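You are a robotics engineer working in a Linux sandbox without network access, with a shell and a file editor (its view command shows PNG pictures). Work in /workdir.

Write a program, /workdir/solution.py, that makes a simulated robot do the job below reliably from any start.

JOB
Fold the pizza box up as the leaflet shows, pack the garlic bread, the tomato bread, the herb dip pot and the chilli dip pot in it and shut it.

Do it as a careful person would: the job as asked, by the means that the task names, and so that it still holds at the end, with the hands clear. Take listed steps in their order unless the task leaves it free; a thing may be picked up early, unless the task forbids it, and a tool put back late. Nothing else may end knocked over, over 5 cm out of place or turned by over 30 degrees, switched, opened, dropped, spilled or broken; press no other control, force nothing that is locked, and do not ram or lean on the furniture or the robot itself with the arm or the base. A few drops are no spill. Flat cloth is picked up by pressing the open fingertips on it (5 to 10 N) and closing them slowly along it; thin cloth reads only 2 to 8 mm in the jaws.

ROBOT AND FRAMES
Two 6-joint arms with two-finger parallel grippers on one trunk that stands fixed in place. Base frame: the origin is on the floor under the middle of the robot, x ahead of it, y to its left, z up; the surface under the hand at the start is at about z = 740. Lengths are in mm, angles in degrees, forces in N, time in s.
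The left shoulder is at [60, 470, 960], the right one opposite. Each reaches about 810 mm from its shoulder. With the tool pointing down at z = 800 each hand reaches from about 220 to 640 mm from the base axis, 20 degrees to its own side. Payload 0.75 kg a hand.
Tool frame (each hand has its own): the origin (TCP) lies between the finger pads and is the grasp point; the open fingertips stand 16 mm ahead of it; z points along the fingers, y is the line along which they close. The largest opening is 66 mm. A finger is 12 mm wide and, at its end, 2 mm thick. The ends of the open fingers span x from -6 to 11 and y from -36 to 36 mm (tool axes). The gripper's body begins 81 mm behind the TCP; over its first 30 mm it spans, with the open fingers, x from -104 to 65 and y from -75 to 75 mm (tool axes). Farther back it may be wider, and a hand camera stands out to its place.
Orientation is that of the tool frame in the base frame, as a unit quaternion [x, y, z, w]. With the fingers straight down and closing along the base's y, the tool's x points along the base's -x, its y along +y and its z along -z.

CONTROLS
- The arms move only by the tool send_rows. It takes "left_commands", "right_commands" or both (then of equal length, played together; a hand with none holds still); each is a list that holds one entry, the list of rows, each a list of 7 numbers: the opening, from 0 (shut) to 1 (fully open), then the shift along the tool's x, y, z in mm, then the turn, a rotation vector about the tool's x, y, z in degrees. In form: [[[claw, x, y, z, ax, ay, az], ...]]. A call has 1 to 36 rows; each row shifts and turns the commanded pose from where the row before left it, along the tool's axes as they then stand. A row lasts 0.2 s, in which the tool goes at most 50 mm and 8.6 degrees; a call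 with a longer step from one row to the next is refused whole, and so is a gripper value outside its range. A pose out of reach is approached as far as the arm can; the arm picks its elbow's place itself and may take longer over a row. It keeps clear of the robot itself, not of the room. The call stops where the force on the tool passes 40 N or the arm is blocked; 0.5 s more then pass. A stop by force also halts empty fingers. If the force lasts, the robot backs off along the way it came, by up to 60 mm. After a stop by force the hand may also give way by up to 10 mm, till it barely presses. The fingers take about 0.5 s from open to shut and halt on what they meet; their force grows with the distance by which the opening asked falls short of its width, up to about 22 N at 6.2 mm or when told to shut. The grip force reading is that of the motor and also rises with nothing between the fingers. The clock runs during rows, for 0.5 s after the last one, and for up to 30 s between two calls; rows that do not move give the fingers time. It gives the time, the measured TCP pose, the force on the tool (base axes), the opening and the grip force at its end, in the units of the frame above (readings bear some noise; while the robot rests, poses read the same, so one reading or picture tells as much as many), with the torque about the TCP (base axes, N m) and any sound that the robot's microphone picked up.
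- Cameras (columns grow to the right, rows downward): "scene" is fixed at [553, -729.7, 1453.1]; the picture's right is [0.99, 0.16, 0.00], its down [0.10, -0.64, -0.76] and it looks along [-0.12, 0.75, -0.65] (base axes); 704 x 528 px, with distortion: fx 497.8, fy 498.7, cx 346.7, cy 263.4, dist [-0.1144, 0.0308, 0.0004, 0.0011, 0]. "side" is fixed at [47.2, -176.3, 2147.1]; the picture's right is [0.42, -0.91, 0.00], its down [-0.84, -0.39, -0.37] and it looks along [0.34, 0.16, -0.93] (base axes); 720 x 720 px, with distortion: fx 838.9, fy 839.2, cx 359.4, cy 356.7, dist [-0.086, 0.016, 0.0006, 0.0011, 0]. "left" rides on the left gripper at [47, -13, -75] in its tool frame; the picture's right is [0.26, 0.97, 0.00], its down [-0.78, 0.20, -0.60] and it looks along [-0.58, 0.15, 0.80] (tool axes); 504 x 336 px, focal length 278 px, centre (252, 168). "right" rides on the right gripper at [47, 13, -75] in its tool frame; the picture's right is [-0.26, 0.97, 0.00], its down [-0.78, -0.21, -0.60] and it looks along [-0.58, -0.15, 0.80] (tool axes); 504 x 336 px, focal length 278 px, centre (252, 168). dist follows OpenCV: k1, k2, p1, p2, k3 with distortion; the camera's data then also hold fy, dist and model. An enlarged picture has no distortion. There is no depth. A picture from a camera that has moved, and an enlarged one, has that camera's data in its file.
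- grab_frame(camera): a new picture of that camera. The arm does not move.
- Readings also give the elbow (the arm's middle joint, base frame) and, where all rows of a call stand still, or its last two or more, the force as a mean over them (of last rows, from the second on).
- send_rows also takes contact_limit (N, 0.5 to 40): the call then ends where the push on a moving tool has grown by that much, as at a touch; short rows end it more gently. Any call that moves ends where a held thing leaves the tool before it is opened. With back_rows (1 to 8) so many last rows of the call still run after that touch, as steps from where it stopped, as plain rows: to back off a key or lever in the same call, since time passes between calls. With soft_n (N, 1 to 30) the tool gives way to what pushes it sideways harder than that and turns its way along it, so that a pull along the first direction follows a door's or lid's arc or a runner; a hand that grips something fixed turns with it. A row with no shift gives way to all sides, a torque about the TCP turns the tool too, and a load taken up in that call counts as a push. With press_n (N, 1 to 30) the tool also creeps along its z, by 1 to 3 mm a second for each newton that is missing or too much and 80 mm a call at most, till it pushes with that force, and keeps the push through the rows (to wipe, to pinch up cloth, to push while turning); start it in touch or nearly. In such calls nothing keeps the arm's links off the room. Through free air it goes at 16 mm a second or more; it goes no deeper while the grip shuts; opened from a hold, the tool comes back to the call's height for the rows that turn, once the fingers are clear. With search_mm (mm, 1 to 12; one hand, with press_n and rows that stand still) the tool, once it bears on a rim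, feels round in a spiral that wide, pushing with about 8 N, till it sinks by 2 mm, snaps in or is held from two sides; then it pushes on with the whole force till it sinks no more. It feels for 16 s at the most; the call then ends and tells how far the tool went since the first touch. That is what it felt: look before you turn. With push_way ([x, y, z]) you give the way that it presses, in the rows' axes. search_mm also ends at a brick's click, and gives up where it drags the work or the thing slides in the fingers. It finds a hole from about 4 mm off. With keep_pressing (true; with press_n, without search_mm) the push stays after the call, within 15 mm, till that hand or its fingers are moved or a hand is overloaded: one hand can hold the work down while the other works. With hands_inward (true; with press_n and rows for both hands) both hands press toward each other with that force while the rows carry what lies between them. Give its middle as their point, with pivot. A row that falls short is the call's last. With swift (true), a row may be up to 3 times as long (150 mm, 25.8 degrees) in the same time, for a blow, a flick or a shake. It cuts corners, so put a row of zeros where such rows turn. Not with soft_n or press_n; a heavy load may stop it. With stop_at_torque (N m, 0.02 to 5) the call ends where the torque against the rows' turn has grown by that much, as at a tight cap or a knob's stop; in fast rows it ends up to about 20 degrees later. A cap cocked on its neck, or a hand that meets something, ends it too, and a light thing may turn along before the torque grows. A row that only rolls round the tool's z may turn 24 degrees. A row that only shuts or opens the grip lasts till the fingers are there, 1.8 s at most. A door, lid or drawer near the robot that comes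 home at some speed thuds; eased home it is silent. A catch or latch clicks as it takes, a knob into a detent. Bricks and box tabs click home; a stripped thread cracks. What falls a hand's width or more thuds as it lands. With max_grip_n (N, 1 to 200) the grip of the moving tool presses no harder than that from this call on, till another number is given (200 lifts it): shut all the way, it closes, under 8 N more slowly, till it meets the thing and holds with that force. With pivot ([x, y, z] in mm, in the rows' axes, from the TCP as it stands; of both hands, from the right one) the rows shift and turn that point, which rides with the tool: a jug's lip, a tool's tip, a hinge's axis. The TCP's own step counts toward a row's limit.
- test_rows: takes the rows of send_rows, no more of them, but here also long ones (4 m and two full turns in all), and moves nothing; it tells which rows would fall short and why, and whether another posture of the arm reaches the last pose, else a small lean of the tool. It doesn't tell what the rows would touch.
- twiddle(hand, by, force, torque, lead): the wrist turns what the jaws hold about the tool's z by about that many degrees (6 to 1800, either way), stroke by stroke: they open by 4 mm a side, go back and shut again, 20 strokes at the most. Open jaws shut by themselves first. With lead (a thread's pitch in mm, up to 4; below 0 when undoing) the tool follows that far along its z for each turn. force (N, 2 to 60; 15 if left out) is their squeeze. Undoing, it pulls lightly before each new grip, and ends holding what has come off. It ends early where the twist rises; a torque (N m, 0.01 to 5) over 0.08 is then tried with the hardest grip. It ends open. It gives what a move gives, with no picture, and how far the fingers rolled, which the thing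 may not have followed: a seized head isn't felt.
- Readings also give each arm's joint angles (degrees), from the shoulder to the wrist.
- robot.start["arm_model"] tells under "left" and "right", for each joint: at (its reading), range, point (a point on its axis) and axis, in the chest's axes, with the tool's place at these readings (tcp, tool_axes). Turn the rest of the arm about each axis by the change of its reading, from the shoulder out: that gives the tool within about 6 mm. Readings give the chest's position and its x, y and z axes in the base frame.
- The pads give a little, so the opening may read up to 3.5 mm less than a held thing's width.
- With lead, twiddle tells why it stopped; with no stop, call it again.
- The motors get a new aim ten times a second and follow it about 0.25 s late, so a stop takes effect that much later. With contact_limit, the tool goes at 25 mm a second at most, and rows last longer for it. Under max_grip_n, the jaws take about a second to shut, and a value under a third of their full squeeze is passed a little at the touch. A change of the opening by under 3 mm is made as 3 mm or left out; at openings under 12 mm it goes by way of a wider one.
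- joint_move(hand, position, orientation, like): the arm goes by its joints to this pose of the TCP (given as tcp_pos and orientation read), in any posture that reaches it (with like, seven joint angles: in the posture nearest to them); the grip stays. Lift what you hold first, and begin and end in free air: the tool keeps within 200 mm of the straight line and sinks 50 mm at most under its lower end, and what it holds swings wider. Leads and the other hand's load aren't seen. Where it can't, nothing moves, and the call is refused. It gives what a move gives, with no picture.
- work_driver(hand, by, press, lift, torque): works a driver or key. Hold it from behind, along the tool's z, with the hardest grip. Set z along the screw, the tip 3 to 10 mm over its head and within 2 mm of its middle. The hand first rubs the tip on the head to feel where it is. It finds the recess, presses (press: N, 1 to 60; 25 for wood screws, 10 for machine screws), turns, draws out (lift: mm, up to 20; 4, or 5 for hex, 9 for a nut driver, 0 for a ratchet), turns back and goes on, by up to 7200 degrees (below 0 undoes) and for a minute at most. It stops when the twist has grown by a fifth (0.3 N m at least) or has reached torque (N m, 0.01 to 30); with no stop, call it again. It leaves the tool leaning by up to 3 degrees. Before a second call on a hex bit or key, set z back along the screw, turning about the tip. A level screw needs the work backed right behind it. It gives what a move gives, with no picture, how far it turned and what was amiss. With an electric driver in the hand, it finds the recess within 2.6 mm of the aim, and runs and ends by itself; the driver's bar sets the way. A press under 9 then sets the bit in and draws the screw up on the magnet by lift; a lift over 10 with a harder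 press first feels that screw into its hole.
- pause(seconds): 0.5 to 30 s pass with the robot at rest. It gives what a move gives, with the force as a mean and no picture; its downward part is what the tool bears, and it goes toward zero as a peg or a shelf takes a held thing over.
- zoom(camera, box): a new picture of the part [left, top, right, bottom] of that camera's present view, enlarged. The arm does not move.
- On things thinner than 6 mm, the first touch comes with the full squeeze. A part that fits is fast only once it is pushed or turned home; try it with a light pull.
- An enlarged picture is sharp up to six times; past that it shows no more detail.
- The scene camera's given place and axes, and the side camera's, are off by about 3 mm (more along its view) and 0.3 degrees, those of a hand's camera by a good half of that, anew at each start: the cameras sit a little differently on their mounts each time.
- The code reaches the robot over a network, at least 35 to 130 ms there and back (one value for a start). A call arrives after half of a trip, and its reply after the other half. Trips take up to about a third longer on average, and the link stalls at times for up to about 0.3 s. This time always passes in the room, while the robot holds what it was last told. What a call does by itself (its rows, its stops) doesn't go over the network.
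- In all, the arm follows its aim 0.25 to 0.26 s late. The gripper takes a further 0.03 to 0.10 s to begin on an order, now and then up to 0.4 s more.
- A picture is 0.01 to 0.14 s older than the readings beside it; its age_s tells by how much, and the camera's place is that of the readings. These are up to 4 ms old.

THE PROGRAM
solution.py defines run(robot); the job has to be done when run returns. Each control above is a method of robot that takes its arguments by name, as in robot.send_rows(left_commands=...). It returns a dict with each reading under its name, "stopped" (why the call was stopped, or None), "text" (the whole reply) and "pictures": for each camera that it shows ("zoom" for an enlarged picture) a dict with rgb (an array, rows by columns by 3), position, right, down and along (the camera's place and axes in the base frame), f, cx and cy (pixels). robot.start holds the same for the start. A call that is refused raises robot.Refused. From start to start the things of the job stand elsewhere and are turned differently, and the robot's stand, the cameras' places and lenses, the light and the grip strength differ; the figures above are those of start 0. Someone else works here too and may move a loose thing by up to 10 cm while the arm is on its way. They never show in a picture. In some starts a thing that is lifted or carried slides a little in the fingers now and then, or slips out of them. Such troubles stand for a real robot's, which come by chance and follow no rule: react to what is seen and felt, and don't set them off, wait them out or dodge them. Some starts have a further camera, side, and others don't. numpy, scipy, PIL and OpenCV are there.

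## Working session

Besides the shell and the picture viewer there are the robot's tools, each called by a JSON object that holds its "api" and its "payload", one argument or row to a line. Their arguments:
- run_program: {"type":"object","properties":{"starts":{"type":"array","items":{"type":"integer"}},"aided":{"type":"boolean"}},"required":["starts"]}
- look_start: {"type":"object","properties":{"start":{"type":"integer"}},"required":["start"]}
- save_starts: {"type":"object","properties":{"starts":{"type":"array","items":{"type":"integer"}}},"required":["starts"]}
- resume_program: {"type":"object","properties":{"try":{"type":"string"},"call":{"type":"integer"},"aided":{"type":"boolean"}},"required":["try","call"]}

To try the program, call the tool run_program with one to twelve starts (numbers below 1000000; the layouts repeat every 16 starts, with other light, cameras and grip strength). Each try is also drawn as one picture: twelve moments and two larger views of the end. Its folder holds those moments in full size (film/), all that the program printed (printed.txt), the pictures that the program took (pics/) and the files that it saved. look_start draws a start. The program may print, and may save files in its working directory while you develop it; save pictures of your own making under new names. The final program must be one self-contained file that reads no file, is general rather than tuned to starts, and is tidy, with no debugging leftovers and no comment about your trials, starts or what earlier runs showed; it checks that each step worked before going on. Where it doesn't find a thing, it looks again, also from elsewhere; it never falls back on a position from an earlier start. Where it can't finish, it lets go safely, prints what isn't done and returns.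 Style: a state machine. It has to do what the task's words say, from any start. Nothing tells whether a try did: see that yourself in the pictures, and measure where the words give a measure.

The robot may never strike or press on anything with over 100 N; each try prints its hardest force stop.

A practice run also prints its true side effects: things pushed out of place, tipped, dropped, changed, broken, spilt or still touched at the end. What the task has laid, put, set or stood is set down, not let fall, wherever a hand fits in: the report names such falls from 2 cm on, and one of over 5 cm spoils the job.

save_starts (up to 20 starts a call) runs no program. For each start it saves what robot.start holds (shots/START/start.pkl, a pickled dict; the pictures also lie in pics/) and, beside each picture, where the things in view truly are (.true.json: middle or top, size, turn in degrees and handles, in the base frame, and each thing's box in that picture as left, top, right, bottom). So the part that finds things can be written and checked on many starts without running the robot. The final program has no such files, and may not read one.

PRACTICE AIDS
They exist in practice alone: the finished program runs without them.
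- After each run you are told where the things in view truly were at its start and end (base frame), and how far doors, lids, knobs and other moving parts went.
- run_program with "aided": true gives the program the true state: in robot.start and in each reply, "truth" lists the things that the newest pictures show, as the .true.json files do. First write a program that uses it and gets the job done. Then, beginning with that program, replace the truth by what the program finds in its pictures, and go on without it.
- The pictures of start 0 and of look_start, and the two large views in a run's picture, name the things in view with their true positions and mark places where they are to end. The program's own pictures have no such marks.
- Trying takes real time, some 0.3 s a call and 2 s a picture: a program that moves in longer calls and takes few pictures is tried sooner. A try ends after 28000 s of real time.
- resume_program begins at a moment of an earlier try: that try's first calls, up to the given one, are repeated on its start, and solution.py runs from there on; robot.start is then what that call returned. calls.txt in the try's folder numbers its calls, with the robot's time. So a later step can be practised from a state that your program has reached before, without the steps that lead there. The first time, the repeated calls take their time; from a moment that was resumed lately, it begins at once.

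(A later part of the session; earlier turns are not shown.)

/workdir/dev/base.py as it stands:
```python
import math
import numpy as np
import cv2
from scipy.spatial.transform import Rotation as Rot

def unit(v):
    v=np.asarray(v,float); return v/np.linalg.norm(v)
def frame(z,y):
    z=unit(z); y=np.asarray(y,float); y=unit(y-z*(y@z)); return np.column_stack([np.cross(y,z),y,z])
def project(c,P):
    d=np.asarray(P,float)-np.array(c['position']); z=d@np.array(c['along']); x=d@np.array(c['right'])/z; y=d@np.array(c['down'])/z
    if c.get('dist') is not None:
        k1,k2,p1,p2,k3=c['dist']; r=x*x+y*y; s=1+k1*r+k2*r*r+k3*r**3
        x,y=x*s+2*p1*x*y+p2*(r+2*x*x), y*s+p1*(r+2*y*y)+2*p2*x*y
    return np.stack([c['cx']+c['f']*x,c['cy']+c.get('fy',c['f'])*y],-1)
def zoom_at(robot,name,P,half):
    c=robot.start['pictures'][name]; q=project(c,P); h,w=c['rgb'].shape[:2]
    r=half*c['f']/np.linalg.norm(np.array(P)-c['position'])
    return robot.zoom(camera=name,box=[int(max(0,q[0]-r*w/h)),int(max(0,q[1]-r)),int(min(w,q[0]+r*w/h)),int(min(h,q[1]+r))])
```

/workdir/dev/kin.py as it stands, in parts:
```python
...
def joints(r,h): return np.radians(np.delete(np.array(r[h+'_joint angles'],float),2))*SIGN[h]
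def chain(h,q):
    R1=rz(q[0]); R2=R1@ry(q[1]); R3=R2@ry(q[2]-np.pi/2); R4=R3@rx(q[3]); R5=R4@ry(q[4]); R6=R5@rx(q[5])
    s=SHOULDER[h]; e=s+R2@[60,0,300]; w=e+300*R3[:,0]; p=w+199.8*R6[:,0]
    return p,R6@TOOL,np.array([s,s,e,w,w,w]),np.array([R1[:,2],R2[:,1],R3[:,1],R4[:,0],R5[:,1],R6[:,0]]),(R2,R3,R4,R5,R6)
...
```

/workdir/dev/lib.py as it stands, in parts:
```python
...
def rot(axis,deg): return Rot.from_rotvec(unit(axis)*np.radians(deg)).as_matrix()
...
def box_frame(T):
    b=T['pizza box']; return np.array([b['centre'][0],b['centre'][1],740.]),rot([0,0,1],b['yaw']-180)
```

{"api": "run_program", "payload": {
  "starts": [3,5,7],
  "aided": true
}}

```text
start 3: the program ran to its end; ended at 162 s after 143 calls; force stops 0; side effects: none; picture: runs/005_start3/film.png
truly, at the start (base frame, mm): pizza box middle [485.0, 182.0, 741.0], turned -176.0 degrees; garlic bread middle [350.0, 481.0, 750.0], turned -114.0 degrees; pizza box inside top [486.0, 181.0, 743.0], turned -176.0 degrees; tomato bread middle [637.0, 473.0, 750.0], turned -93.0 degrees; herb dip pot middle [395.0, -296.0, 751.0], turned -83.0 degrees; chilli dip pot middle [642.0, -185.0, 751.0], turned -112.0 degrees; pizza box right lid wing middle [396.0, -64.0, 741.0], turned to 0.0 degrees (shut 90.0, open 0.0); pizza box right back ear middle [378.0, 54.0, 741.0], turned to 0.0 degrees (shut 90.0, open 0.0); pizza box lid middle [502.0, -54.0, 741.0], turned to 0.0 degrees (shut 90.0, open 0.0); pizza box lid flap middle [509.0, -164.0, 741.0], turned to 0.0 degrees (shut 90.0, open 0.0); pizza box back wall middle [494.0, 62.0, 741.0], turned to -0.0 degrees (shut 90.0, open 0.0); pizza box right front ear middle [362.0, 296.0, 741.0], turned to -0.0 degrees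 (shut 90.0, open 0.0); pizza box right side middle [370.0, 174.0, 741.0], turned to 0.0 degrees (shut 90.0, open 0.0); pizza box left lid wing middle [607.0, -49.0, 741.0], turned to 0.0 degrees (shut 90.0, open 0.0); pizza box front wall middle [477.0, 303.0, 741.0], turned to -0.0 degrees (shut 90.0, open 0.0); pizza box wall top middle [475.0, 330.0, 741.0], turned to -0.0 degrees (shut 90.0, open 0.0)
truly, at the end (base frame, mm): pizza box middle [485.0, 182.0, 741.0], turned -176.0 degrees; garlic bread middle [350.0, 481.0, 750.0], turned -114.0 degrees; pizza box inside top [486.0, 181.0, 743.0], turned -176.0 degrees; tomato bread middle [637.0, 473.0, 750.0], turned -93.0 degrees; herb dip pot middle [395.0, -296.0, 751.0], turned -83.0 degrees; chilli dip pot middle [642.0, -185.0, 751.0], turned -112.0 degrees; pump barrel middle [405.0, -492.0, 794.0], turned -90.0 degrees; pump plunger middle [405.0, -438.0, 811.0], turned -90.0 degrees; pump barrel middle [405.0, -382.0, 794.0], turned -90.0 degrees; pump plunger middle [405.0, -548.0, 811.0], turned -90.0 degrees; pizza box inner wall middle [473.0, 357.0, 741.0], turned to 0.0 degrees (shut 90.0, open 0.0); pizza box right front ear middle [362.0, 296.0, 741.0], turned to -0.0 degrees (shut 90.0, open 0.0); sauce jar middle [570.0, -545.0, 780.0], turned -93.0 degrees; pizza box wall top middle [475.0, 330.0, 741.0], turned to -0.0 degrees (shut 90.0, open 0.0); pizza box front wall middle [477.0, 303.0, 741.0], turned to -0.0 degrees (shut 90.0, open 0.0); pump lid middle [561.0, -416.0, 768.0], turned -86.0 degrees
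truly, parts that move: pizza box right lid wing turns from 90 (shut) to 0 (open) degrees: 0 at the start, 0 to 0 on the way, 0 at the end; pizza box right back ear turns from 90 (shut) to 0 (open) degrees: 0 at the start, 0 to 0 on the way, 0 at the end; pizza box lid turns from 90 (shut) to 0 (open) degrees: 0 at the start, 0 to 0 on the way, 0 at the end; pizza box lid flap turns from 90 (shut) to 0 (open) degrees: 0 at the start, 0 to 0 on the way, 0 at the end; pizza box back wall turns from 90 (shut) to 0 (open) degrees: -0 at the start, -0 to -0 on the way, -0 at the end; pizza box right front ear turns from 90 (shut) to 0 (open) degrees: -0 at the start, -0 to -0 on the way, -0 at the end; pizza box right side turns from 90 (shut) to 0 (open) degrees: 0 at the start, 0 to 0 on the way, 0 at the end; pizza box left lid wing turns from 90 (shut) to 0 (open) degrees: 0 at the start, 0 to 0 on the way, 0 at the end
   truth: ([485.0, 182.0, 741.0], -176.0, 0) {'right lid wing': 0.0, 'right back ear': 0.0, 'lid': 0.0, 'lid flap': 0.0, 'back wall': -0.0, 'right front ear': -0.0, 'right side': 0.0, 'left lid wing': 0.0, 'front wall': -0.0, 'wall top': -0.0}
   truth: ([485.0, 182.0, 741.0], -176.0, 0) {'right lid wing': 0.0, 'right back ear': 0.0, 'lid': 0.0, 'lid flap': 0.0, 'back wall': -0.0, 'right front ear': -0.0, 'right side': 0.0, 'left lid wing': 0.0, 'front wall': -0.0, 'wall top': -0.0}

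start 5: the program ran to its end; ended at 171 s after 143 calls; force stops 0; side effects: none; picture: runs/005_start5/film.png
truly, at the start (base frame, mm): pizza box middle [481.0, 116.0, 741.0], turned -179.0 degrees; garlic bread middle [457.0, 434.0, 750.0], turned -86.0 degrees; pizza box inside top [481.0, 114.0, 743.0], turned -179.0 degrees; tomato bread middle [592.0, 399.0, 750.0], turned -94.0 degrees; herb dip pot middle [540.0, -309.0, 751.0], turned -72.0 degrees; chilli dip pot middle [693.0, -250.0, 751.0], turned -72.0 degrees; pizza box right back ear middle [368.0, -7.0, 741.0], turned to 0.0 degrees (shut 90.0, open 0.0); pizza box right lid wing middle [380.0, -126.0, 741.0], turned to 0.0 degrees (shut 90.0, open 0.0); pizza box back wall middle [483.0, -5.0, 741.0], turned to -0.0 degrees (shut 90.0, open 0.0); pizza box lid middle [486.0, -120.0, 741.0], turned to 0.0 degrees (shut 90.0, open 0.0); pizza box right front ear middle [363.0, 236.0, 741.0], turned to -0.0 degrees (shut 90.0, open 0.0); pizza box right side middle [365.0, 114.0, 741.0], turned to 0.0 degrees (shut 90.0, open 0.0); pizza box front wall middle [479.0, 237.0, 741.0], turned to -0.0 degrees (shut 90.0, open 0.0); pizza box wall top middle [478.0, 264.0, 741.0], turned to -0.0 degrees (shut 90.0, open 0.0); pizza box inner wall middle [478.0, 291.0, 741.0], turned to 0.0 degrees (shut 90.0, open 0.0); pizza box lid flap middle [488.0, -231.0, 741.0], turned to 0.0 degrees (shut 90.0, open 0.0)
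truly, at the end (base frame, mm): pizza box middle [481.0, 116.0, 741.0], turned -179.0 degrees; garlic bread middle [457.0, 434.0, 750.0], turned -86.0 degrees; pizza box inside top [481.0, 114.0, 743.0], turned -179.0 degrees; tomato bread middle [592.0, 399.0, 750.0], turned -94.0 degrees; herb dip pot middle [540.0, -309.0, 751.0], turned -72.0 degrees; chilli dip pot middle [693.0, -250.0, 751.0], turned -72.0 degrees; pump barrel middle [455.0, -492.0, 794.0], turned -90.0 degrees; pump plunger middle [455.0, -438.0, 811.0], turned -90.0 degrees; pump plunger middle [455.0, -548.0, 811.0], turned -90.0 degrees; pump barrel middle [455.0, -382.0, 794.0], turned -90.0 degrees; pizza box inner wall middle [478.0, 291.0, 741.0], turned to 0.0 degrees (shut 90.0, open 0.0); sauce jar middle [620.0, -545.0, 780.0], turned -93.0 degrees; pizza box right front ear middle [363.0, 236.0, 741.0], turned to -0.0 degrees (shut 90.0, open 0.0); pizza box wall top middle [478.0, 264.0, 741.0], turned to -0.0 degrees (shut 90.0, open 0.0); drip tray middle [410.0, -735.0, 749.0], turned -88.0 degrees; pump lid middle [611.0, -416.0, 768.0], turned -86.0 degrees
truly, parts that move: pizza box right back ear turns from 90 (shut) to 0 (open) degrees: 0 at the start, 0 to 0 on the way, 0 at the end; pizza box right lid wing turns from 90 (shut) to 0 (open) degrees: 0 at the start, 0 to 0 on the way, 0 at the end; pizza box back wall turns from 90 (shut) to 0 (open) degrees: -0 at the start, -0 to -0 on the way, -0 at the end; pizza box lid turns from 90 (shut) to 0 (open) degrees: 0 at the start, 0 to 0 on the way, 0 at the end; pizza box right front ear turns from 90 (shut) to 0 (open) degrees: -0 at the start, -0 to -0 on the way, -0 at the end; pizza box right side turns from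 90 (shut) to 0 (open) degrees: 0 at the start, 0 to 0 on the way, 0 at the end; pizza box front wall turns from 90 (shut) to 0 (open) degrees: -0 at the start, -0 to -0 on the way, -0 at the end; pizza box wall top turns from 90 (shut) to 0 (open) degrees: -0 at the start, -0 to -0 on the way, -0 at the end
   truth: ([481.0, 116.0, 741.0], -179.0, 0) {'right back ear': 0.0, 'right lid wing': 0.0, 'back wall': -0.0, 'lid': 0.0, 'right front ear': -0.0, 'right side': 0.0, 'front wall': -0.0, 'wall top': -0.0, 'inner wall': 0.0, 'lid flap': 0.0}
   truth: ([481.0, 116.0, 741.0], -179.0, 0) {'right back ear': 0.0, 'right lid wing': 0.0, 'back wall': -0.0, 'lid': 0.0, 'right front ear': -0.0, 'right side': 0.0, 'front wall': -0.0, 'wall top': -0.0, 'inner wall': 0.0, 'lid flap': 0.0}

start 7: the program ran to its end; ended at 170 s after 143 calls; force stops 0; side effects: none; picture: runs/005_start7/film.png
truly, at the start (base frame, mm): pizza box middle [488.0, 145.0, 741.0], turned 171.0 degrees; garlic bread middle [342.0, 406.0, 750.0], turned -54.0 degrees; pizza box inside top [488.0, 144.0, 743.0], turned 171.0 degrees; tomato bread middle [632.0, 476.0, 750.0], turned -93.0 degrees; herb dip pot middle [453.0, -300.0, 751.0], turned -60.0 degrees; chilli dip pot middle [591.0, -276.0, 751.0], turned -118.0 degrees; pizza box right front ear middle [394.0, 285.0, 741.0], turned to -0.0 degrees (shut 90.0, open 0.0); pizza box right side middle [374.0, 164.0, 741.0], turned to 0.0 degrees (shut 90.0, open 0.0); pizza box front wall middle [508.0, 265.0, 741.0], turned to -0.0 degrees (shut 90.0, open 0.0); pizza box wall top middle [512.0, 292.0, 741.0], turned to -0.0 degrees (shut 90.0, open 0.0); pizza box inner wall middle [517.0, 318.0, 741.0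], turned to 0.0 degrees (shut 90.0, open 0.0); pizza box right lid wing middle [345.0, -74.0, 741.0], turned to 0.0 degrees (shut 90.0, open 0.0); pizza box right back ear middle [355.0, 45.0, 741.0], turned to 0.0 degrees (shut 90.0, open 0.0); pizza box lid middle [450.0, -88.0, 741.0], turned to 0.0 degrees (shut 90.0, open 0.0); pizza box back wall middle [469.0, 26.0, 741.0], turned to -0.0 degrees (shut 90.0, open 0.0); pizza box left front ear middle [622.0, 248.0, 741.0], turned to -0.0 degrees (shut 90.0, open 0.0)
truly, at the end (base frame, mm): pizza box middle [488.0, 145.0, 741.0], turned 171.0 degrees; garlic bread middle [342.0, 406.0, 750.0], turned -54.0 degrees; pizza box inside top [488.0, 144.0, 743.0], turned 171.0 degrees; tomato bread middle [632.0, 476.0, 750.0], turned -93.0 degrees; herb dip pot middle [453.0, -300.0, 751.0], turned -60.0 degrees; chilli dip pot middle [591.0, -276.0, 751.0], turned -118.0 degrees; pump barrel middle [355.0, -492.0, 794.0], turned -90.0 degrees; pump plunger middle [355.0, -438.0, 811.0], turned -90.0 degrees; pump plunger middle [355.0, -548.0, 811.0], turned -90.0 degrees; pump barrel middle [355.0, -382.0, 794.0], turned -90.0 degrees; sauce jar middle [520.0, -545.0, 780.0], turned -93.0 degrees; pump lid middle [511.0, -416.0, 768.0], turned -86.0 degrees; pizza box right front ear middle [394.0, 285.0, 741.0], turned to -0.0 degrees (shut 90.0, open 0.0); pizza box inner wall middle [517.0, 318.0, 741.0], turned to 0.0 degrees (shut 90.0, open 0.0); pizza box wall top middle [512.0, 292.0, 741.0], turned to -0.0 degrees (shut 90.0, open 0.0); drip tray middle [310.0, -735.0, 749.0], turned -88.0 degrees
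truly, parts that move: pizza box right front ear turns from 90 (shut) to 0 (open) degrees: -0 at the start, -0 to -0 on the way, -0 at the end; pizza box right side turns from 90 (shut) to 0 (open) degrees: 0 at the start, 0 to 0 on the way, 0 at the end; pizza box front wall turns from 90 (shut) to 0 (open) degrees: -0 at the start, -0 to -0 on the way, -0 at the end; pizza box wall top turns from 90 (shut) to 0 (open) degrees: -0 at the start, -0 to -0 on the way, -0 at the end; pizza box inner wall turns from 90 (shut) to 0 (open) degrees: 0 at the start, 0 to 0 on the way, 0 at the end; pizza box right lid wing turns from 90 (shut) to 0 (open) degrees: 0 at the start, 0 to 0 on the way, 0 at the end; pizza box right back ear turns from 90 (shut) to 0 (open) degrees: 0 at the start, 0 to 0 on the way, 0 at the end; pizza box lid turns from 90 (shut) to 0 (open) degrees: 0 at the start, 0 to 0 on the way, 0 at the end
   truth: ([488.0, 145.0, 741.0], 171.0, 0) {'right front ear': -0.0, 'right side': 0.0, 'front wall': -0.0, 'wall top': -0.0, 'inner wall': 0.0, 'right lid wing': 0.0, 'right back ear': 0.0, 'lid': 0.0, 'back wall': -0.0, 'left front ear': -0.0}
   truth: ([488.0, 145.0, 741.0], 171.0, 0) {'right front ear': -0.0, 'right side': 0.0, 'front wall': -0.0, 'wall top': -0.0, 'inner wall': 0.0, 'right lid wing': 0.0, 'right back ear': 0.0, 'lid': 0.0, 'back wall': -0.0, 'left front ear': -0.0}
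```

```bash
cd /workdir; cat > t3.py <<'E'
import sys; sys.path.insert(0,'dev')
from lib import *; from kin import *
np.set_printoptions(precision=2)
def grav(h,q):
    p,R,pts,ax,Rs=chain(h,q); s=pts[0]; e=pts[2]; w=pts[3]
    def t(P,js): 
        o=np.zeros(6)
        for j in js: o[j]=np.cross(P-pts[j],[0,0,-1])@ax[j]
        return o
    up=np.cross(e-s,[0,0,-1])@ax[1]/1000
    fo=np.cross(w-e,[0,0,-1]); ha=np.cross(p-w,[0,0,-1]); cam=np.cross(R[:,0]*100,[0,0,-1])
    return np.array([[np.cross(e-s,[0,0,-1])@ax[j]*(j<=1),fo@ax[j]*(j<=2),ha@ax[j]*(j<=4),cam@ax[j]] for j in range(6)])/1000
for st in (3,5,7):
  T,data=pickle.load(open(f'runs/005_start{st}/data.pkl','rb'))
  for hh in ('left','right'):
    D=[(joints(r,h),qc,sg) for h,qc,sg,r,pic in data if h==hh]
    G=np.array([grav(hh,q) for q,_,_ in D]); dq=np.degrees([q-qc for q,qc,_ in D]); S=np.array([s for _,_,s in D])
    print(st,hh)
    for j in range(6):
        cols=[[],[0,1,2],[1,2],[2],[2,3],[3]][j]
        A=np.column_stack([G[:,j,c] for c in cols]+[S[:,j],np.ones(len(D))])
        x=np.linalg.lstsq(A,dq[:,j],rcond=None)[0]; res=dq[:,j]-A@x
        print('  j',j,x,'rms %.3f'%res.std(), res[:14] if st==3 and hh=='left' else '')
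E
python3 t3.py
```

```text
3 left
  j 0 [-0.25  0.03] rms 0.108 [ 0.1  -0.01  0.12  0.01 -0.07 -0.06 -0.11  0.   -0.26  0.34 -0.02 -0.11 -0.05  0.05]
  j 1 [ 2.16  2.43  0.5  -0.62  0.03] rms 0.133 [-0.02  0.21  0.01 -0.12 -0.23  0.23  0.12 -0.24  0.1  -0.04  0.03 -0.23 -0.02 -0.08]
  j 2 [ 5.11 -0.13 -0.46 -0.88] rms 0.143 [-0.01 -0.02  0.1   0.01  0.27 -0.14  0.1   0.28  0.08 -0.31  0.06  0.14  0.1  -0.01]
  j 3 [ 2.08 -0.21 -0.01] rms 0.159 [-0.13 -0.04 -0.23 -0.35  0.14  0.16 -0.    0.08  0.13 -0.09 -0.02  0.09 -0.07  0.05]
  j 4 [ 2.31 -0.83 -0.14 -0.01] rms 0.168 [-0.14  0.06 -0.15 -0.22 -0.14 -0.11 -0.09 -0.11 -0.24  0.28 -0.12 -0.24 -0.07  0.1 ]
  j 5 [ 0.54 -0.35  0.06] rms 0.219 [ 0.11 -0.09  0.22  0.32 -0.12 -0.23  0.08 -0.22 -0.24  0.46  0.08 -0.02  0.16 -0.34]
3 right
  j 0 [-0.27 -0.02] rms 0.090 
  j 1 [ 5.38 -8.18  0.55 -0.78  2.5 ] rms 0.142 
  j 2 [12.71  2.4  -0.42 -3.26] rms 0.256 
  j 3 [ 1.26 -0.16 -0.11] rms 0.188 
  j 4 [ 1.06 -0.84 -0.19  0.03] rms 0.183 
  j 5 [ 1.47 -0.24  0.02] rms 0.268 
5 left
  j 0 [-0.27 -0.02] rms 0.071 
  j 1 [ 3.18  4.71  0.94 -0.74 -0.68] rms 0.145 
  j 2 [ 0.03  0.77 -0.53  0.41] rms 0.207 
  j 3 [ 2.25 -0.17 -0.03] rms 0.159 
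  j 4 [ 2.61 -1.19 -0.16  0.02] rms 0.194 
  j 5 [-0.25 -0.36  0.02] rms 0.185 
5 right
  j 0 [-0.23  0.01] rms 0.100 
  j 1 [ 1.94  3.17  0.56 -0.8   0.02] rms 0.125 
  j 2 [ 2.34  0.97 -0.39 -0.27] rms 0.207 
  j 3 [ 2.32 -0.13  0.03] rms 0.203 
  j 4 [ 2.58 -1.21 -0.15  0.  ] rms 0.189 
  j 5 [-0.62 -0.36 -0.04] rms 0.252 
7 left
  j 0 [-0.27  0.01] rms 0.077 
  j 1 [ 1.89  1.9  -0.03 -0.71  0.27] rms 0.102 
  j 2 [ 4.06  1.56 -0.51 -0.66] rms 0.156 
  j 3 [ 1.95 -0.14  0.05] rms 0.185 
  j 4 [ 0.36 -1.26 -0.12  0.01] rms 0.148 
  j 5 [ 0.23 -0.26  0.06] rms 0.207 
7 right
  j 0 [-0.24 -0.01] rms 0.072 
  j 1 [ 3.6   2.16  0.89 -0.75 -0.07] rms 0.095 
  j 2 [-1.11  0.12 -0.4   0.72] rms 0.129 
  j 3 [ 2.44 -0.19  0.  ] rms 0.162 
  j 4 [ 2.19 -0.92 -0.11  0.03] rms 0.107 
  j 5 [ 1.18 -0.33  0.01] rms 0.173 
```

```bash
cd /workdir; cat > dev/flat.py <<'E'
import numpy as np,cv2
from base import *
from scipy.ndimage import map_coordinates
HALF=[(0,198.7),(32,198.7),(35.5,201.7),(65,201.7),(69.5,198.7),(85,198.7),(88.5,151),(88.5,147.5),(93,146),None,(95,148),(95,154.5),(127.5,154.5),(137.5,134),(137.5,94),(139.5,94),(139.5,-92),(137.5,-92),(137.3,-128),(127,-147),(95,-147),None,(87.5,-150),(94,-151),(100,-154.5),(110,-164.5),(118.7,-177),(127,-193.5),(127,-303.5),(87.5,-320),(87.5,-327),(82,-328),(70,-365.8),(0,-365.8)]
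def outline(step=4):
    P=[];N=[]
    for a,b in zip(HALF,HALF[1:]):
        if a is None or b is None: continue
        a=np.array(a,float);b=np.array(b,float);L=np.linalg.norm(b-a)
        if L<8: continue
        n=np.array([-(b-a)[1],(b-a)[0]])/L
        for t in np.arange(2.5,L-2,step):
            p=a+(b-a)*t/L
            P+= [p,p*[-1,1]]; N+=[n,n*[-1,1]]
    return np.c_[np.array(P),np.full(len(P),3.)],np.c_[np.array(N),np.zeros(len(N))]
def cardness(rgb):
    a=cv2.GaussianBlur(rgb.astype(np.float32),(0,0),0.7)
    return (a[...,0]-a[...,2])/(a.sum(-1)+30), a.max(-1)
def moved(c,x,about):
    R=Rot.from_rotvec(x[3:]/300).as_matrix(); d=dict(c)
    d['position']=about+R@(np.array(c['position'])-about)+x[:3]
    for k in('right','down','along'): d[k]=R@np.array(c[k])
    return d
def fit_cam(c,O,B,about):
    P,N=outline(); P=O+P@B.T; N=N@B.T
    card,val=cardness(c['rgb']); H,W=card.shape
    rb=cv2.GaussianBlur(c['rgb'][...,0].astype(np.float32)-c['rgb'][...,2],(0,0),0.7)
    dark=cv2.dilate(((val<75)&(abs(rb)<14)).astype(np.uint8),np.ones((7,7)))
    x=np.zeros(6)
    for rad in (40,30,20,12,8,5,4,4):
        cc=moved(c,x,about); Q=P.copy(); Q[((cc['position']-P)*N).sum(1)>0,2]-=3
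        q=project(cc,Q); t=project(cc,Q+np.cross(N,[0,0,1]))-q; n=t[:,::-1]*[1,-1]; n/=np.linalg.norm(n,axis=1)[:,None]
        n*=np.sign(((project(cc,Q+N)-q)*n).sum(1))[:,None]
        s=np.arange(-rad-2,rad+2.1,0.5); S=q[:,None]+s[None,:,None]*n[:,None]-0.5
        pr=map_coordinates(rb,[S[...,1],S[...,0]],order=1,cval=np.nan); dk=map_coordinates(dark,[S[...,1],S[...,0]],order=0,cval=1)
        g=np.nan_to_num(pr[:,:-4]-pr[:,4:])*(dk[:,2:-2]==0)*(np.nan_to_num(pr[:,4:],nan=99)<60); s=s[2:-2]
        k=np.clip(np.argmax(g*np.exp(-(s/rad)**2/2),1),1,len(s)-2); i=np.arange(len(k)); a,b,d=g[i,k-1],g[i,k],g[i,k+1]
        ok=(b>25)&(a>0)&(d>0)&((Q-cc['position'])@cc['along']>30); off=s[k]+0.25*np.clip((a-d)/np.minimum(a-2*b+d,-1e-6),-2,2)
        tq=(q+off[:,None]*n)[ok]; n=n[ok]; Q=Q[ok]
        for it in range(4):
            f=lambda x:((project(moved(c,x,about),Q)-tq)*n).sum(1)
            r=f(x); J=np.column_stack([(f(x+e*.01)-r)/.01 for e in np.eye(6)]); w=1/(1+(r/(rad/6))**2)**2
            A=J.T@(J*w[:,None])+np.eye(6)*rad*0.003
            x=x-np.linalg.solve(A,J.T@(w*r)+rad*0.003*x)
    return x,np.median(abs(r)),int((abs(r)<1).sum()),np.sqrt(np.diag(np.linalg.inv(A)))*.4,tq
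E
cat > t4.py <<'E'
import sys; sys.path.insert(0,'dev')
from lib import *; from kin import *; from flat import *
np.set_printoptions(precision=1)
out={}
for st in (3,5,7):
  T,data=pickle.load(open(f'runs/005_start{st}/data.pkl','rb')); O,B=box_frame(T)
  d=np.array(T['pizza box inner wall']['centre'] if 'pizza box inner wall' in T else T['pizza box wall top']['centre'])-T['pizza box lid']['centre']; B=rz(math.atan2(d[1],d[0])-np.pi/2)
  out[st]=[]
  for h,qc,sg,r,pic in data:
    p=np.array(r[h+'_tcp_pos']); x,m,n,sd,tq=fit_cam(pic,O,B,p); q=joints(r,h); R=fk(h,q)[1]
    out[st].append((h,q,sg,x,m,n,sd))
    if st==3: print(h[0],np.degrees(q).round(),sg,'dp',x[:3],'rot(tool)',R.T@np.degrees(x[3:]/300),'%.2f'%m,n,sd.max().round(1))
pickle.dump(out,open('/tmp/cal.pkl','wb'))
E
python3 t4.py
```

```text
l [-53.   8. 110.   9.  52. -81.] [ 1 -1 -1  1  1  1] dp [-6.6  4.3 -1.2] rot(tool) [ 1.5  1.7 -6.1] 0.05 103 1.9
l [-52.   7. 109.  10.  52. -80.] [-1  1  1 -1 -1 -1] dp [-6.   1.4  0.7] rot(tool) [ 1.2  1.6 -6.3] 0.05 126 1.0
l [-37.   5. 109. -10.  42. -88.] [ 1  1  1  1  1 -1] dp [-2.3  1.6  3.6] rot(tool) [ 1.3  1.5 -6.6] 0.10 141 0.8
l [-37.   6. 110. -10.  42. -89.] [-1 -1 -1 -1 -1  1] dp [-2.5  2.2  2.8] rot(tool) [ 1.2  1.5 -6.6] 0.07 129 0.8
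l [-29.  39.  53.  18. 104.  88.] [-1  1  1 -1  1  1] dp [ 0.8  1.7 -1.1] rot(tool) [-0.5 -2.8 -4.1] 0.10 146 1.0
l [-30.  41.  53.  18. 104.  89.] [ 1 -1 -1  1 -1 -1] dp [-0.7  1.7 -2.1] rot(tool) [-0.4 -2.8 -4.1] 0.10 146 0.9
l [ -0.  31.  93. -33.  84.  50.] [-1 -1  1  1 -1 -1] dp [3.7 4.9 3.2] rot(tool) [ 1.2 -3.  -4.8] 0.08 205 0.4
l [ -0.  30.  94. -33.  84.  49.] [ 1  1 -1 -1  1  1] dp [3.1 4.6 3. ] rot(tool) [ 1.1 -2.9 -4.9] 0.08 204 0.4
l [-32.   2. 103. -13.  74. -28.] [ 1  1 -1  1  1  1] dp [-3.8 -0.5  2.5] rot(tool) [ 2.8  0.1 -5.6] 0.06 191 0.5
l [-31.   3. 102. -13.  75. -26.] [-1 -1  1 -1 -1 -1] dp [-3.2  0.4  2.5] rot(tool) [ 2.6  0.1 -5.3] 0.06 185 0.5
l [-45.  25.  81.  20.  96.  24.] [-1 -1  1 -1 -1  1] dp [-4.9  2.6 -2.4] rot(tool) [ 2.2 -1.8 -4.9] 0.05 124 0.5
l [-46.  24.  82.  20.  96.  24.] [ 1  1 -1  1  1 -1] dp [-5.6  1.9 -2.6] rot(tool) [ 2.3 -1.8 -4.7] 0.09 149 0.4
l [-39.  13.  97.  34.  61. 117.] [ 1 -1 -1 -1 -1  1] dp [-3.4  2.4 -1.9] rot(tool) [-1.4 -1.7 -6. ] 0.06 188 0.6
l [-38.  12.  96.  33.  61. 117.] [-1  1  1  1  1 -1] dp [-3.1  2.6 -1. ] rot(tool) [-1.5 -1.6 -6.1] 0.07 223 0.4
l [-19.  12. 113. -45.  38. -69.] [ 1 -1 -1  1  1  1] dp [0.4 6.6 4. ] rot(tool) [ 2.1  1.4 -6.8] 0.16 113 1.3
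l [-18.  10. 112. -44.  38. -69.] [-1  1  1 -1 -1 -1] dp [1.9 6.4 5.1] rot(tool) [ 1.9  1.2 -6.5] 0.09 133 1.0
l [-17.  22.  91.   3.  61. 123.] [ 1 -1  1 -1 -1  1] dp [-0.4  2.3  1.7] rot(tool) [-1.9 -1.3 -6.2] 0.05 198 0.4
l [-17.  21.  92.   3.  61. 123.] [-1  1 -1  1  1 -1] dp [-0.8  1.7  1.8] rot(tool) [-2.1 -1.3 -6.1] 0.04 198 0.4
l [-37.   7. 115.  42.  41. 105.] [-1 -1  1 -1 -1 -1] dp [-2.8  3.9 -0.4] rot(tool) [-0.7 -1.4 -6.5] 0.05 186 0.6
l [-37.   6. 116.  42.  41. 104.] [ 1  1 -1  1  1  1] dp [-3.   3.4 -0.4] rot(tool) [-0.9 -1.4 -6.8] 0.07 190 0.5
l [   3.    8.  108.  -52.   48. -115.] [-1  1  1 -1  1  1] dp [3.5 8.7 6.2] rot(tool) [ 0.4  2.4 -6.4] 0.06 299 0.3
l [   2.    9.  109.  -53.   48. -114.] [ 1 -1 -1  1 -1 -1] dp [3.1 8.2 5.7] rot(tool) [ 0.3  2.4 -6.4] 0.07 302 0.3
l [-49.  13. 112.  32.  66.  17.] [ 1 -1 -1  1  1 -1] dp [-7.3  2.9 -2.7] rot(tool) [ 2.2 -1.2 -5.9] 0.08 132 0.5
l [-49.  12. 112.  33.  66.  16.] [-1  1  1 -1 -1  1] dp [-6.7  2.8 -2.3] rot(tool) [ 2.1 -1.1 -6. ] 0.09 133 0.4
l [  9.  23.  89. -30. 100.  48.] [ 1  1  1  1 -1 -1] dp [3.1 4.5 2.6] rot(tool) [ 1.3 -2.9 -4.2] 0.07 248 0.4
l [  9.  24.  90. -30. 100.  47.] [-1 -1 -1 -1  1  1] dp [2.6 4.5 2.2] rot(tool) [ 1.3 -2.8 -4.3] 0.08 237 0.4
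l [-38.  -3. 128.  -4.  40. -24.] [ 1  1  1  1 -1 -1] dp [-3.9  1.5  1.9] rot(tool) [ 1.8 -0.4 -6.8] 0.06 141 0.3
l [-38.  -2. 129.  -4.  40. -25.] [-1 -1 -1 -1  1  1] dp [-3.1  1.9  1.2] rot(tool) [ 1.6 -0.5 -6.9] 0.06 144 0.3
r [32. 36. 77. 45. 65. 29.] [-1 -1 -1 -1 -1  1] dp [ 6.5 -0.1  8.7] rot(tool) [-3.5  1.2  0.7] 0.11 175 0.4
r [32. 34. 76. 44. 65. 29.] [ 1  1  1  1  1 -1] dp [ 6.6 -0.4  9.3] rot(tool) [-3.5  1.   0.7] 0.09 188 0.4
r [38. 33. 85. 35. 53. 18.] [ 1 -1 -1  1  1 -1] dp [ 5.1 -0.4  5.8] rot(tool) [-3.   0.4  1.5] 0.11 170 0.3
r [39. 31. 84. 36. 53. 18.] [-1  1  1 -1 -1  1] dp [4.9 0.2 7. ] rot(tool) [-3.2  0.4  1.5] 0.10 181 0.3
r [ 53.  30.  81.  -1.  34. 115.] [ 1  1  1 -1  1  1] dp [ 5.9 -4.4  1.8] rot(tool) [0.6 1.3 2.5] 0.09 157 0.5
r [ 53.  32.  81.  -0.  35. 114.] [-1 -1 -1  1 -1 -1] dp [ 4.4 -4.3  0.8] rot(tool) [0.9 1.4 2.4] 0.11 135 0.4
r [36. 28. 77. 37. 65. 45.] [ 1 -1  1  1 -1 -1] dp [ 4.9 -0.4  7.2] rot(tool) [-2.8  1.9  0.8] 0.11 193 0.6
r [36. 26. 78. 37. 64. 44.] [-1  1 -1 -1  1  1] dp [4.5 0.1 7.7] rot(tool) [-2.9  1.9  0.8] 0.09 200 0.6
r [28. 43. 61. 42. 84. 10.] [ 1  1  1 -1  1 -1] dp [ 5.4  0.3 10.5] rot(tool) [-4.2  0.  -0.5] 0.11 233 0.3
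r [28. 45. 61. 42. 85.  9.] [-1 -1 -1  1 -1  1] dp [5.  0.2 9.9] rot(tool) [-4.1  0.2 -0.5] 0.10 277 0.3
r [29. 48. 61. 50. 66. 66.] [ 1 -1 -1 -1 -1  1] dp [ 6.8 -2.2  9.7] rot(tool) [-2.2  3.   0.3] 0.10 107 0.9
r [30. 47. 60. 50. 66. 67.] [-1  1  1  1  1 -1] dp [ 7.7 -2.8  9.5] rot(tool) [-2.   3.   0.7] 0.11 133 0.6
r [ 33.  22.  99.  47.  18. 137.] [ 1  1 -1 -1  1  1] dp [ 6.7 -8.9  2.1] rot(tool) [0.1 1.1 2.9] 0.10 269 0.3
r [ 33.  24.  98.  46.  19. 137.] [-1 -1  1  1 -1 -1] dp [ 6.8 -7.6  1.9] rot(tool) [0.5 0.9 2.7] 0.12 237 0.3
r [27. 48. 53. 47. 86. 39.] [-1 -1 -1  1  1  1] dp [ 5.5 -1.2 10.1] rot(tool) [-3.6  1.9 -0.8] 0.10 196 0.5
r [26. 46. 52. 48. 86. 40.] [ 1  1  1 -1 -1 -1] dp [ 5.2 -1.6 10.7] rot(tool) [-3.6  2.  -0.8] 0.10 212 0.5
r [  44.   23.   85.  -19.   39. -138.] [ 1 -1  1 -1  1  1] dp [ 1.  -6.8 -3. ] rot(tool) [ 1.1 -1.4  2.3] 0.10 227 0.5
r [  44.   22.   86.  -19.   39. -138.] [-1  1 -1  1 -1 -1] dp [-0.3 -6.9 -2.6] rot(tool) [ 0.8 -1.4  2.1] 0.11 234 0.5
r [ 38.  14. 105. -15.  32. -95.] [ 1  1 -1 -1  1 -1] dp [-0.6 -6.3 -2.2] rot(tool) [-0.1 -1.5  2.7] 0.08 258 0.3
r [ 38.  15. 104. -15.  32. -96.] [-1 -1  1  1 -1  1] dp [ 0.  -6.5 -2.3] rot(tool) [-0.2 -1.4  2.3] 0.09 255 0.3
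r [  52.   38.   55.  -27.   69. -129.] [-1  1  1 -1  1  1] dp [-2.5 -5.5 -4.6] rot(tool) [ 1.7 -2.5  0.8] 0.08 226 0.7
r [  51.   40.   55.  -28.   69. -128.] [ 1 -1 -1  1 -1 -1] dp [-2.2 -6.3 -6.1] rot(tool) [ 1.5 -2.7  0.8] 0.10 193 0.6
r [44. 33. 56. 22. 81. 59.] [ 1  1 -1 -1  1 -1] dp [1.7 0.4 5.8] rot(tool) [-2.2  3.   0. ] 0.11 199 0.7
r [45. 35. 54. 22. 82. 58.] [-1 -1  1  1 -1  1] dp [1.8 0.2 5.5] rot(tool) [-2.1  3.  -0.2] 0.11 198 0.6
r [ 43.  35.  64.  14.  52. 127.] [ 1 -1 -1  1  1  1] dp [ 3.8 -3.1  2.5] rot(tool) [1.3 1.9 1.6] 0.11 149 0.7
r [ 44.  34.  63.  14.  52. 127.] [-1  1  1 -1 -1 -1] dp [ 2.2 -3.5  2.7] rot(tool) [1.1 2.1 1.6] 0.12 180 0.9
r [ 60.  27.  82. -26.  36. 158.] [ 1 -1  1 -1  1  1] dp [ 4.7 -5.5 -3.1] rot(tool) [1.7 0.  2.2] 0.13 182 0.5
r [ 61.  25.  83. -26.  37. 159.] [-1  1 -1  1 -1 -1] dp [ 4.  -5.9 -2.4] rot(tool) [ 1.8 -0.2  2.2] 0.11 183 0.5
```

```bash
cd /workdir; cat > t5.py <<'E'
import sys; sys.path.insert(0,'dev')
from lib import *; from kin import *
np.set_printoptions(precision=2)
out=pickle.load(open('/tmp/cal.pkl','rb'))
def gt(h,q):
    p,R,pts,ax,Rs=chain(h,q); s=pts[0]; e=pts[2]; w=pts[3]
    up=np.cross(e-s,[0,0,-1]); fo=np.cross(w-e,[0,0,-1]); ha=np.cross(p-w,[0,0,-1]); cam=np.cross(R[:,0]*100,[0,0,-1])
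    return np.array([0,(2.3*up+2.5*fo+.6*ha)@ax[1],(2.0*fo+.8*ha)@ax[2],(2.2*ha-1.1*cam)@ax[3],(2.2*ha-1.1*cam)@ax[4],-cam@ax[5]])/1000
def design(h,q,sg,use):
    J=jac(h,q); J[3:]*=300; J=J*np.pi/180; p,R=fk(h,q); cols=[]
    g=gt(h,q)
    if 'off' in use: cols+=[J]
    if 'tool' in use: cols+=[np.block([[R,np.zeros((3,3))],[np.zeros((3,3)),R*300*np.pi/180]])]
    if 'flex' in use: cols+=[(J*g)[:,1:]]
    if 'play' in use: cols+=[(J*np.tanh(g/0.03))[:,3:]]
    if 'dir' in use: cols+=[J*sg]
    if 'gain' in use: cols+=[J*q]
    if 'sin' in use: cols+=[J*np.sin(q),J*np.cos(q)]
    if 'base' in use: 
        d=p-[450,100,740]; cols+=[np.array([[1,0,0,0,0,0],[0,1,0,0,0,0],[0,0,1,0,0,0],np.r_[np.cross([0,0,1],d),0,0,300]*np.pi/180]).T]
    return np.hstack(cols)
for use in (['off'],['off','tool'],['off','tool','base'],['off','tool','base','flex'],['off','tool','base','play'],['off','tool','base','gain'],['off','tool','base','flex','play','dir']):
  print(use)
  for st in out:
    for hh in ('left','right'):
        D=[d for d in out[st] if d[0]==hh and d[6].max()<1.2 and d[4]<0.25]
        A=np.vstack([design(h,q,sg,use) for h,q,sg,*_ in D]); y=np.concatenate([d[3] for d in D])
        x=np.linalg.solve(A.T@A+0.05*np.eye(A.shape[1]),A.T@y); r=(y-A@x).reshape(-1,6)
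        print('  ',st,hh[0],len(D),'rms',r.std(0), x if len(use)in(3,7) or 'flex' in use else '')
E
python3 t5.py
```

```text
['off']
   3 l 26 rms [1.7  2.2  1.1  0.71 0.91 0.8 ] 
   3 r 28 rms [0.95 0.64 0.61 0.63 0.79 0.47] 
   5 l 22 rms [1.17 1.14 1.22 0.87 1.12 0.53] 
   5 r 28 rms [2.05 1.95 0.84 0.84 0.6  1.47] 
   7 l 26 rms [1.45 1.17 0.56 1.1  1.34 0.82] 
   7 r 26 rms [2.36 2.05 1.16 0.53 0.77 1.61] 
['off', 'tool']
   3 l 26 rms [0.96 1.24 0.71 0.65 1.   1.25] 
   3 r 28 rms [0.67 0.63 0.46 0.62 0.67 0.47] 
   5 l 22 rms [0.94 0.69 1.1  0.6  0.85 0.58] 
   5 r 28 rms [1.03 0.97 1.   0.46 0.51 0.77] 
   7 l 26 rms [1.15 0.65 0.58 0.95 1.31 0.83] 
   7 r 26 rms [0.94 1.91 1.45 0.36 0.88 0.97] 
['off', 'tool', 'base']
   3 l 26 rms [0.59 0.52 0.46 0.64 0.74 0.41] [ 0.79 -0.14 -0.07 -2.54 -0.71 -2.12  1.9   0.24 -2.9   0.08 -0.03 -2.12 -3.71  3.65 -2.97 -0.15]
   3 r 28 rms [0.62 0.48 0.47 0.59 0.66 0.43] [-1.24  0.02 -0.2   3.8   0.25 -0.87 -0.48  1.16 -0.69  0.02  0.04 -0.87 -0.77 -1.31 -0.99 -0.02]
   5 l 22 rms [1.02 0.64 1.05 0.57 0.85 0.4 ] [-1.28  0.54 -0.44  4.18  0.86  1.49 -0.94  0.53  0.4  -0.01  0.23  1.49  1.51 -1.63 -0.56  0.03]
   5 r 28 rms [0.42 0.19 0.31 0.17 0.48 0.16] [ 0.11  0.06 -0.02 -1.44  1.54  0.67  4.32  1.73 -3.43  0.05 -0.02  0.67  3.26  4.75 -0.32  0.17]
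   7 l 26 rms [0.42 0.53 0.47 0.44 0.45 0.27] [ 1.7  -0.24  0.14 -4.34  0.06 -0.33  0.72  0.27 -1.53  0.1   0.14 -0.33 -1.82  2.09 -2.82 -0.77]
   7 r 26 rms [1.04 0.5  1.11 0.6  0.62 0.42] [ 0.73  0.21 -0.85 -0.01 -1.01  0.87  0.12  1.32  3.68  0.08  0.11  0.87 -2.88 -4.04 -1.82 -0.41]
['off', 'tool', 'base', 'flex']
   3 l 26 rms [0.61 0.51 0.47 0.55 0.56 0.39] [ 0.82 -0.28  0.24 -2.55 -0.72 -2.11  2.11  0.28 -3.77  0.01 -0.03 -2.11  0.08 -0.4  -0.41 -0.74 -1.13 -3.34  3.31 -3.94 -0.15]
   3 r 28 rms [0.6  0.5  0.44 0.55 0.61 0.42] [-1.22  0.7  -0.48  3.77  0.29 -0.87 -0.55  1.14 -0.84  0.07  0.02 -0.87 -0.37  0.04 -0.52 -0.32  0.06 -1.25 -2.   -0.49 -0.05]
   5 l 22 rms [0.87 0.69 0.96 0.58 0.88 0.44] [-1.31  0.55 -1.23  4.2   0.88  1.49 -0.74  0.51  0.35 -0.    0.24  1.49  0.08  1.18 -0.44 -0.28  2.25  1.1  -1.24 -0.63  0.04]
   5 r 28 rms [0.4  0.2  0.26 0.18 0.47 0.14] [ 0.11  0.34 -0.33 -1.43  1.51  0.68  4.26  1.71 -3.    0.03  0.    0.68 -0.17  0.46  0.26  0.12 -0.8   3.08  4.49  0.56  0.17]
   7 l 26 rms [0.38 0.52 0.45 0.48 0.41 0.3 ] [ 1.71 -0.2   0.3  -4.34  0.08 -0.32  0.71  0.37 -1.66  0.07  0.13 -0.32 -0.06 -0.24  0.13 -0.44 -0.52 -1.69  1.96 -3.   -0.76]
   7 r 26 rms [0.82 0.52 0.87 0.41 0.54 0.55] [ 0.61 -0.82  1.33  0.18 -0.92  0.75 -0.37  1.19  3.89  0.07  0.08  0.75  0.51 -2.87  1.05 -0.63 -0.45 -1.56 -2.12 -2.51 -0.5 ]
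['off', 'tool', 'base', 'play']
   3 l 26 rms [0.58 0.5  0.47 0.57 0.63 0.39] 
   3 r 28 rms [0.63 0.5  0.47 0.55 0.63 0.43] 
   5 l 22 rms [1.   0.64 1.05 0.51 0.82 0.42] 
   5 r 28 rms [0.4  0.18 0.3  0.16 0.46 0.17] 
   7 l 26 rms [0.39 0.5  0.47 0.49 0.43 0.28] 
   7 r 26 rms [1.05 0.45 1.12 0.5  0.39 0.45] 
['off', 'tool', 'base', 'gain']
   3 l 26 rms [0.61 0.5  0.48 0.59 0.6  0.44] 
   3 r 28 rms [0.6  0.5  0.44 0.54 0.59 0.41] 
   5 l 22 rms [0.94 0.67 0.93 0.58 0.89 0.46] 
   5 r 28 rms [0.39 0.23 0.23 0.17 0.49 0.16] 
   7 l 26 rms [0.4  0.52 0.47 0.47 0.41 0.29] 
   7 r 26 rms [0.79 0.64 1.04 0.41 0.42 0.47] 
['off', 'tool', 'base', 'flex', 'play', 'dir']
   3 l 26 rms [0.54 0.46 0.43 0.44 0.48 0.25] [ 0.82 -0.28  0.14 -2.57 -0.71 -2.1   2.18  0.3  -3.8   0.   -0.01 -2.1   0.07 -0.22 -0.3  -0.94  2.71 -0.01  0.02 -0.2  -0.02 -0.02 -0.03 -0.06 -0.04 -0.05 -3.28  3.25 -4.06 -0.14]
   3 r 28 rms [0.54 0.46 0.37 0.37 0.64 0.31] [-1.22  0.67 -0.6   3.76  0.29 -0.86 -0.48  1.14 -0.93  0.06  0.03 -0.86 -0.36  0.29 -0.5  -0.2   0.89 -0.   -0.02 -0.05 -0.02 -0.02 -0.02 -0.06 -0.04 -0.04 -1.18 -1.9  -0.65 -0.04]
   5 l 22 rms [0.83 0.65 0.97 0.59 0.85 0.47] [-1.32  0.57 -1.23  4.21  0.88  1.47 -0.73  0.46  0.25  0.01  0.23  1.47  0.03  1.2  -0.66  1.24  1.19  0.04 -0.19  0.07  0.01 -0.01 -0.   -0.03  0.01 -0.02  1.15 -1.28 -0.87  0.02]
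   5 r 28 rms [0.39 0.21 0.24 0.16 0.45 0.18] [ 0.11  0.32 -0.35 -1.44  1.51  0.68  4.26  1.7  -3.    0.03  0.    0.68 -0.16  0.49  0.05  0.17  0.31  0.04 -0.01 -0.06  0.   -0.01 -0.01 -0.01 -0.01  0.    3.09  4.5   0.53  0.17]
   7 l 26 rms [0.37 0.51 0.45 0.46 0.37 0.3 ] [ 1.71 -0.21  0.3  -4.35  0.08 -0.32  0.71  0.34 -1.69  0.08  0.13 -0.32 -0.06 -0.22  0.66 -0.53  0.3  -0.09  0.01 -0.05  0.   -0.   -0.   -0.01 -0.01 -0.01 -1.65  1.92 -3.08 -0.76]
   7 r 26 rms [0.81 0.49 0.84 0.45 0.51 0.53] [ 0.61 -0.81  1.46  0.18 -0.92  0.74 -0.41  1.12  3.99  0.09  0.08  0.74  0.52 -3.15  0.95 -1.66 -1.47  0.01  0.12  0.06  0.01  0.02 -0.   -0.   -0.01 -0.01 -1.64 -2.23 -2.32 -0.5 ]
```

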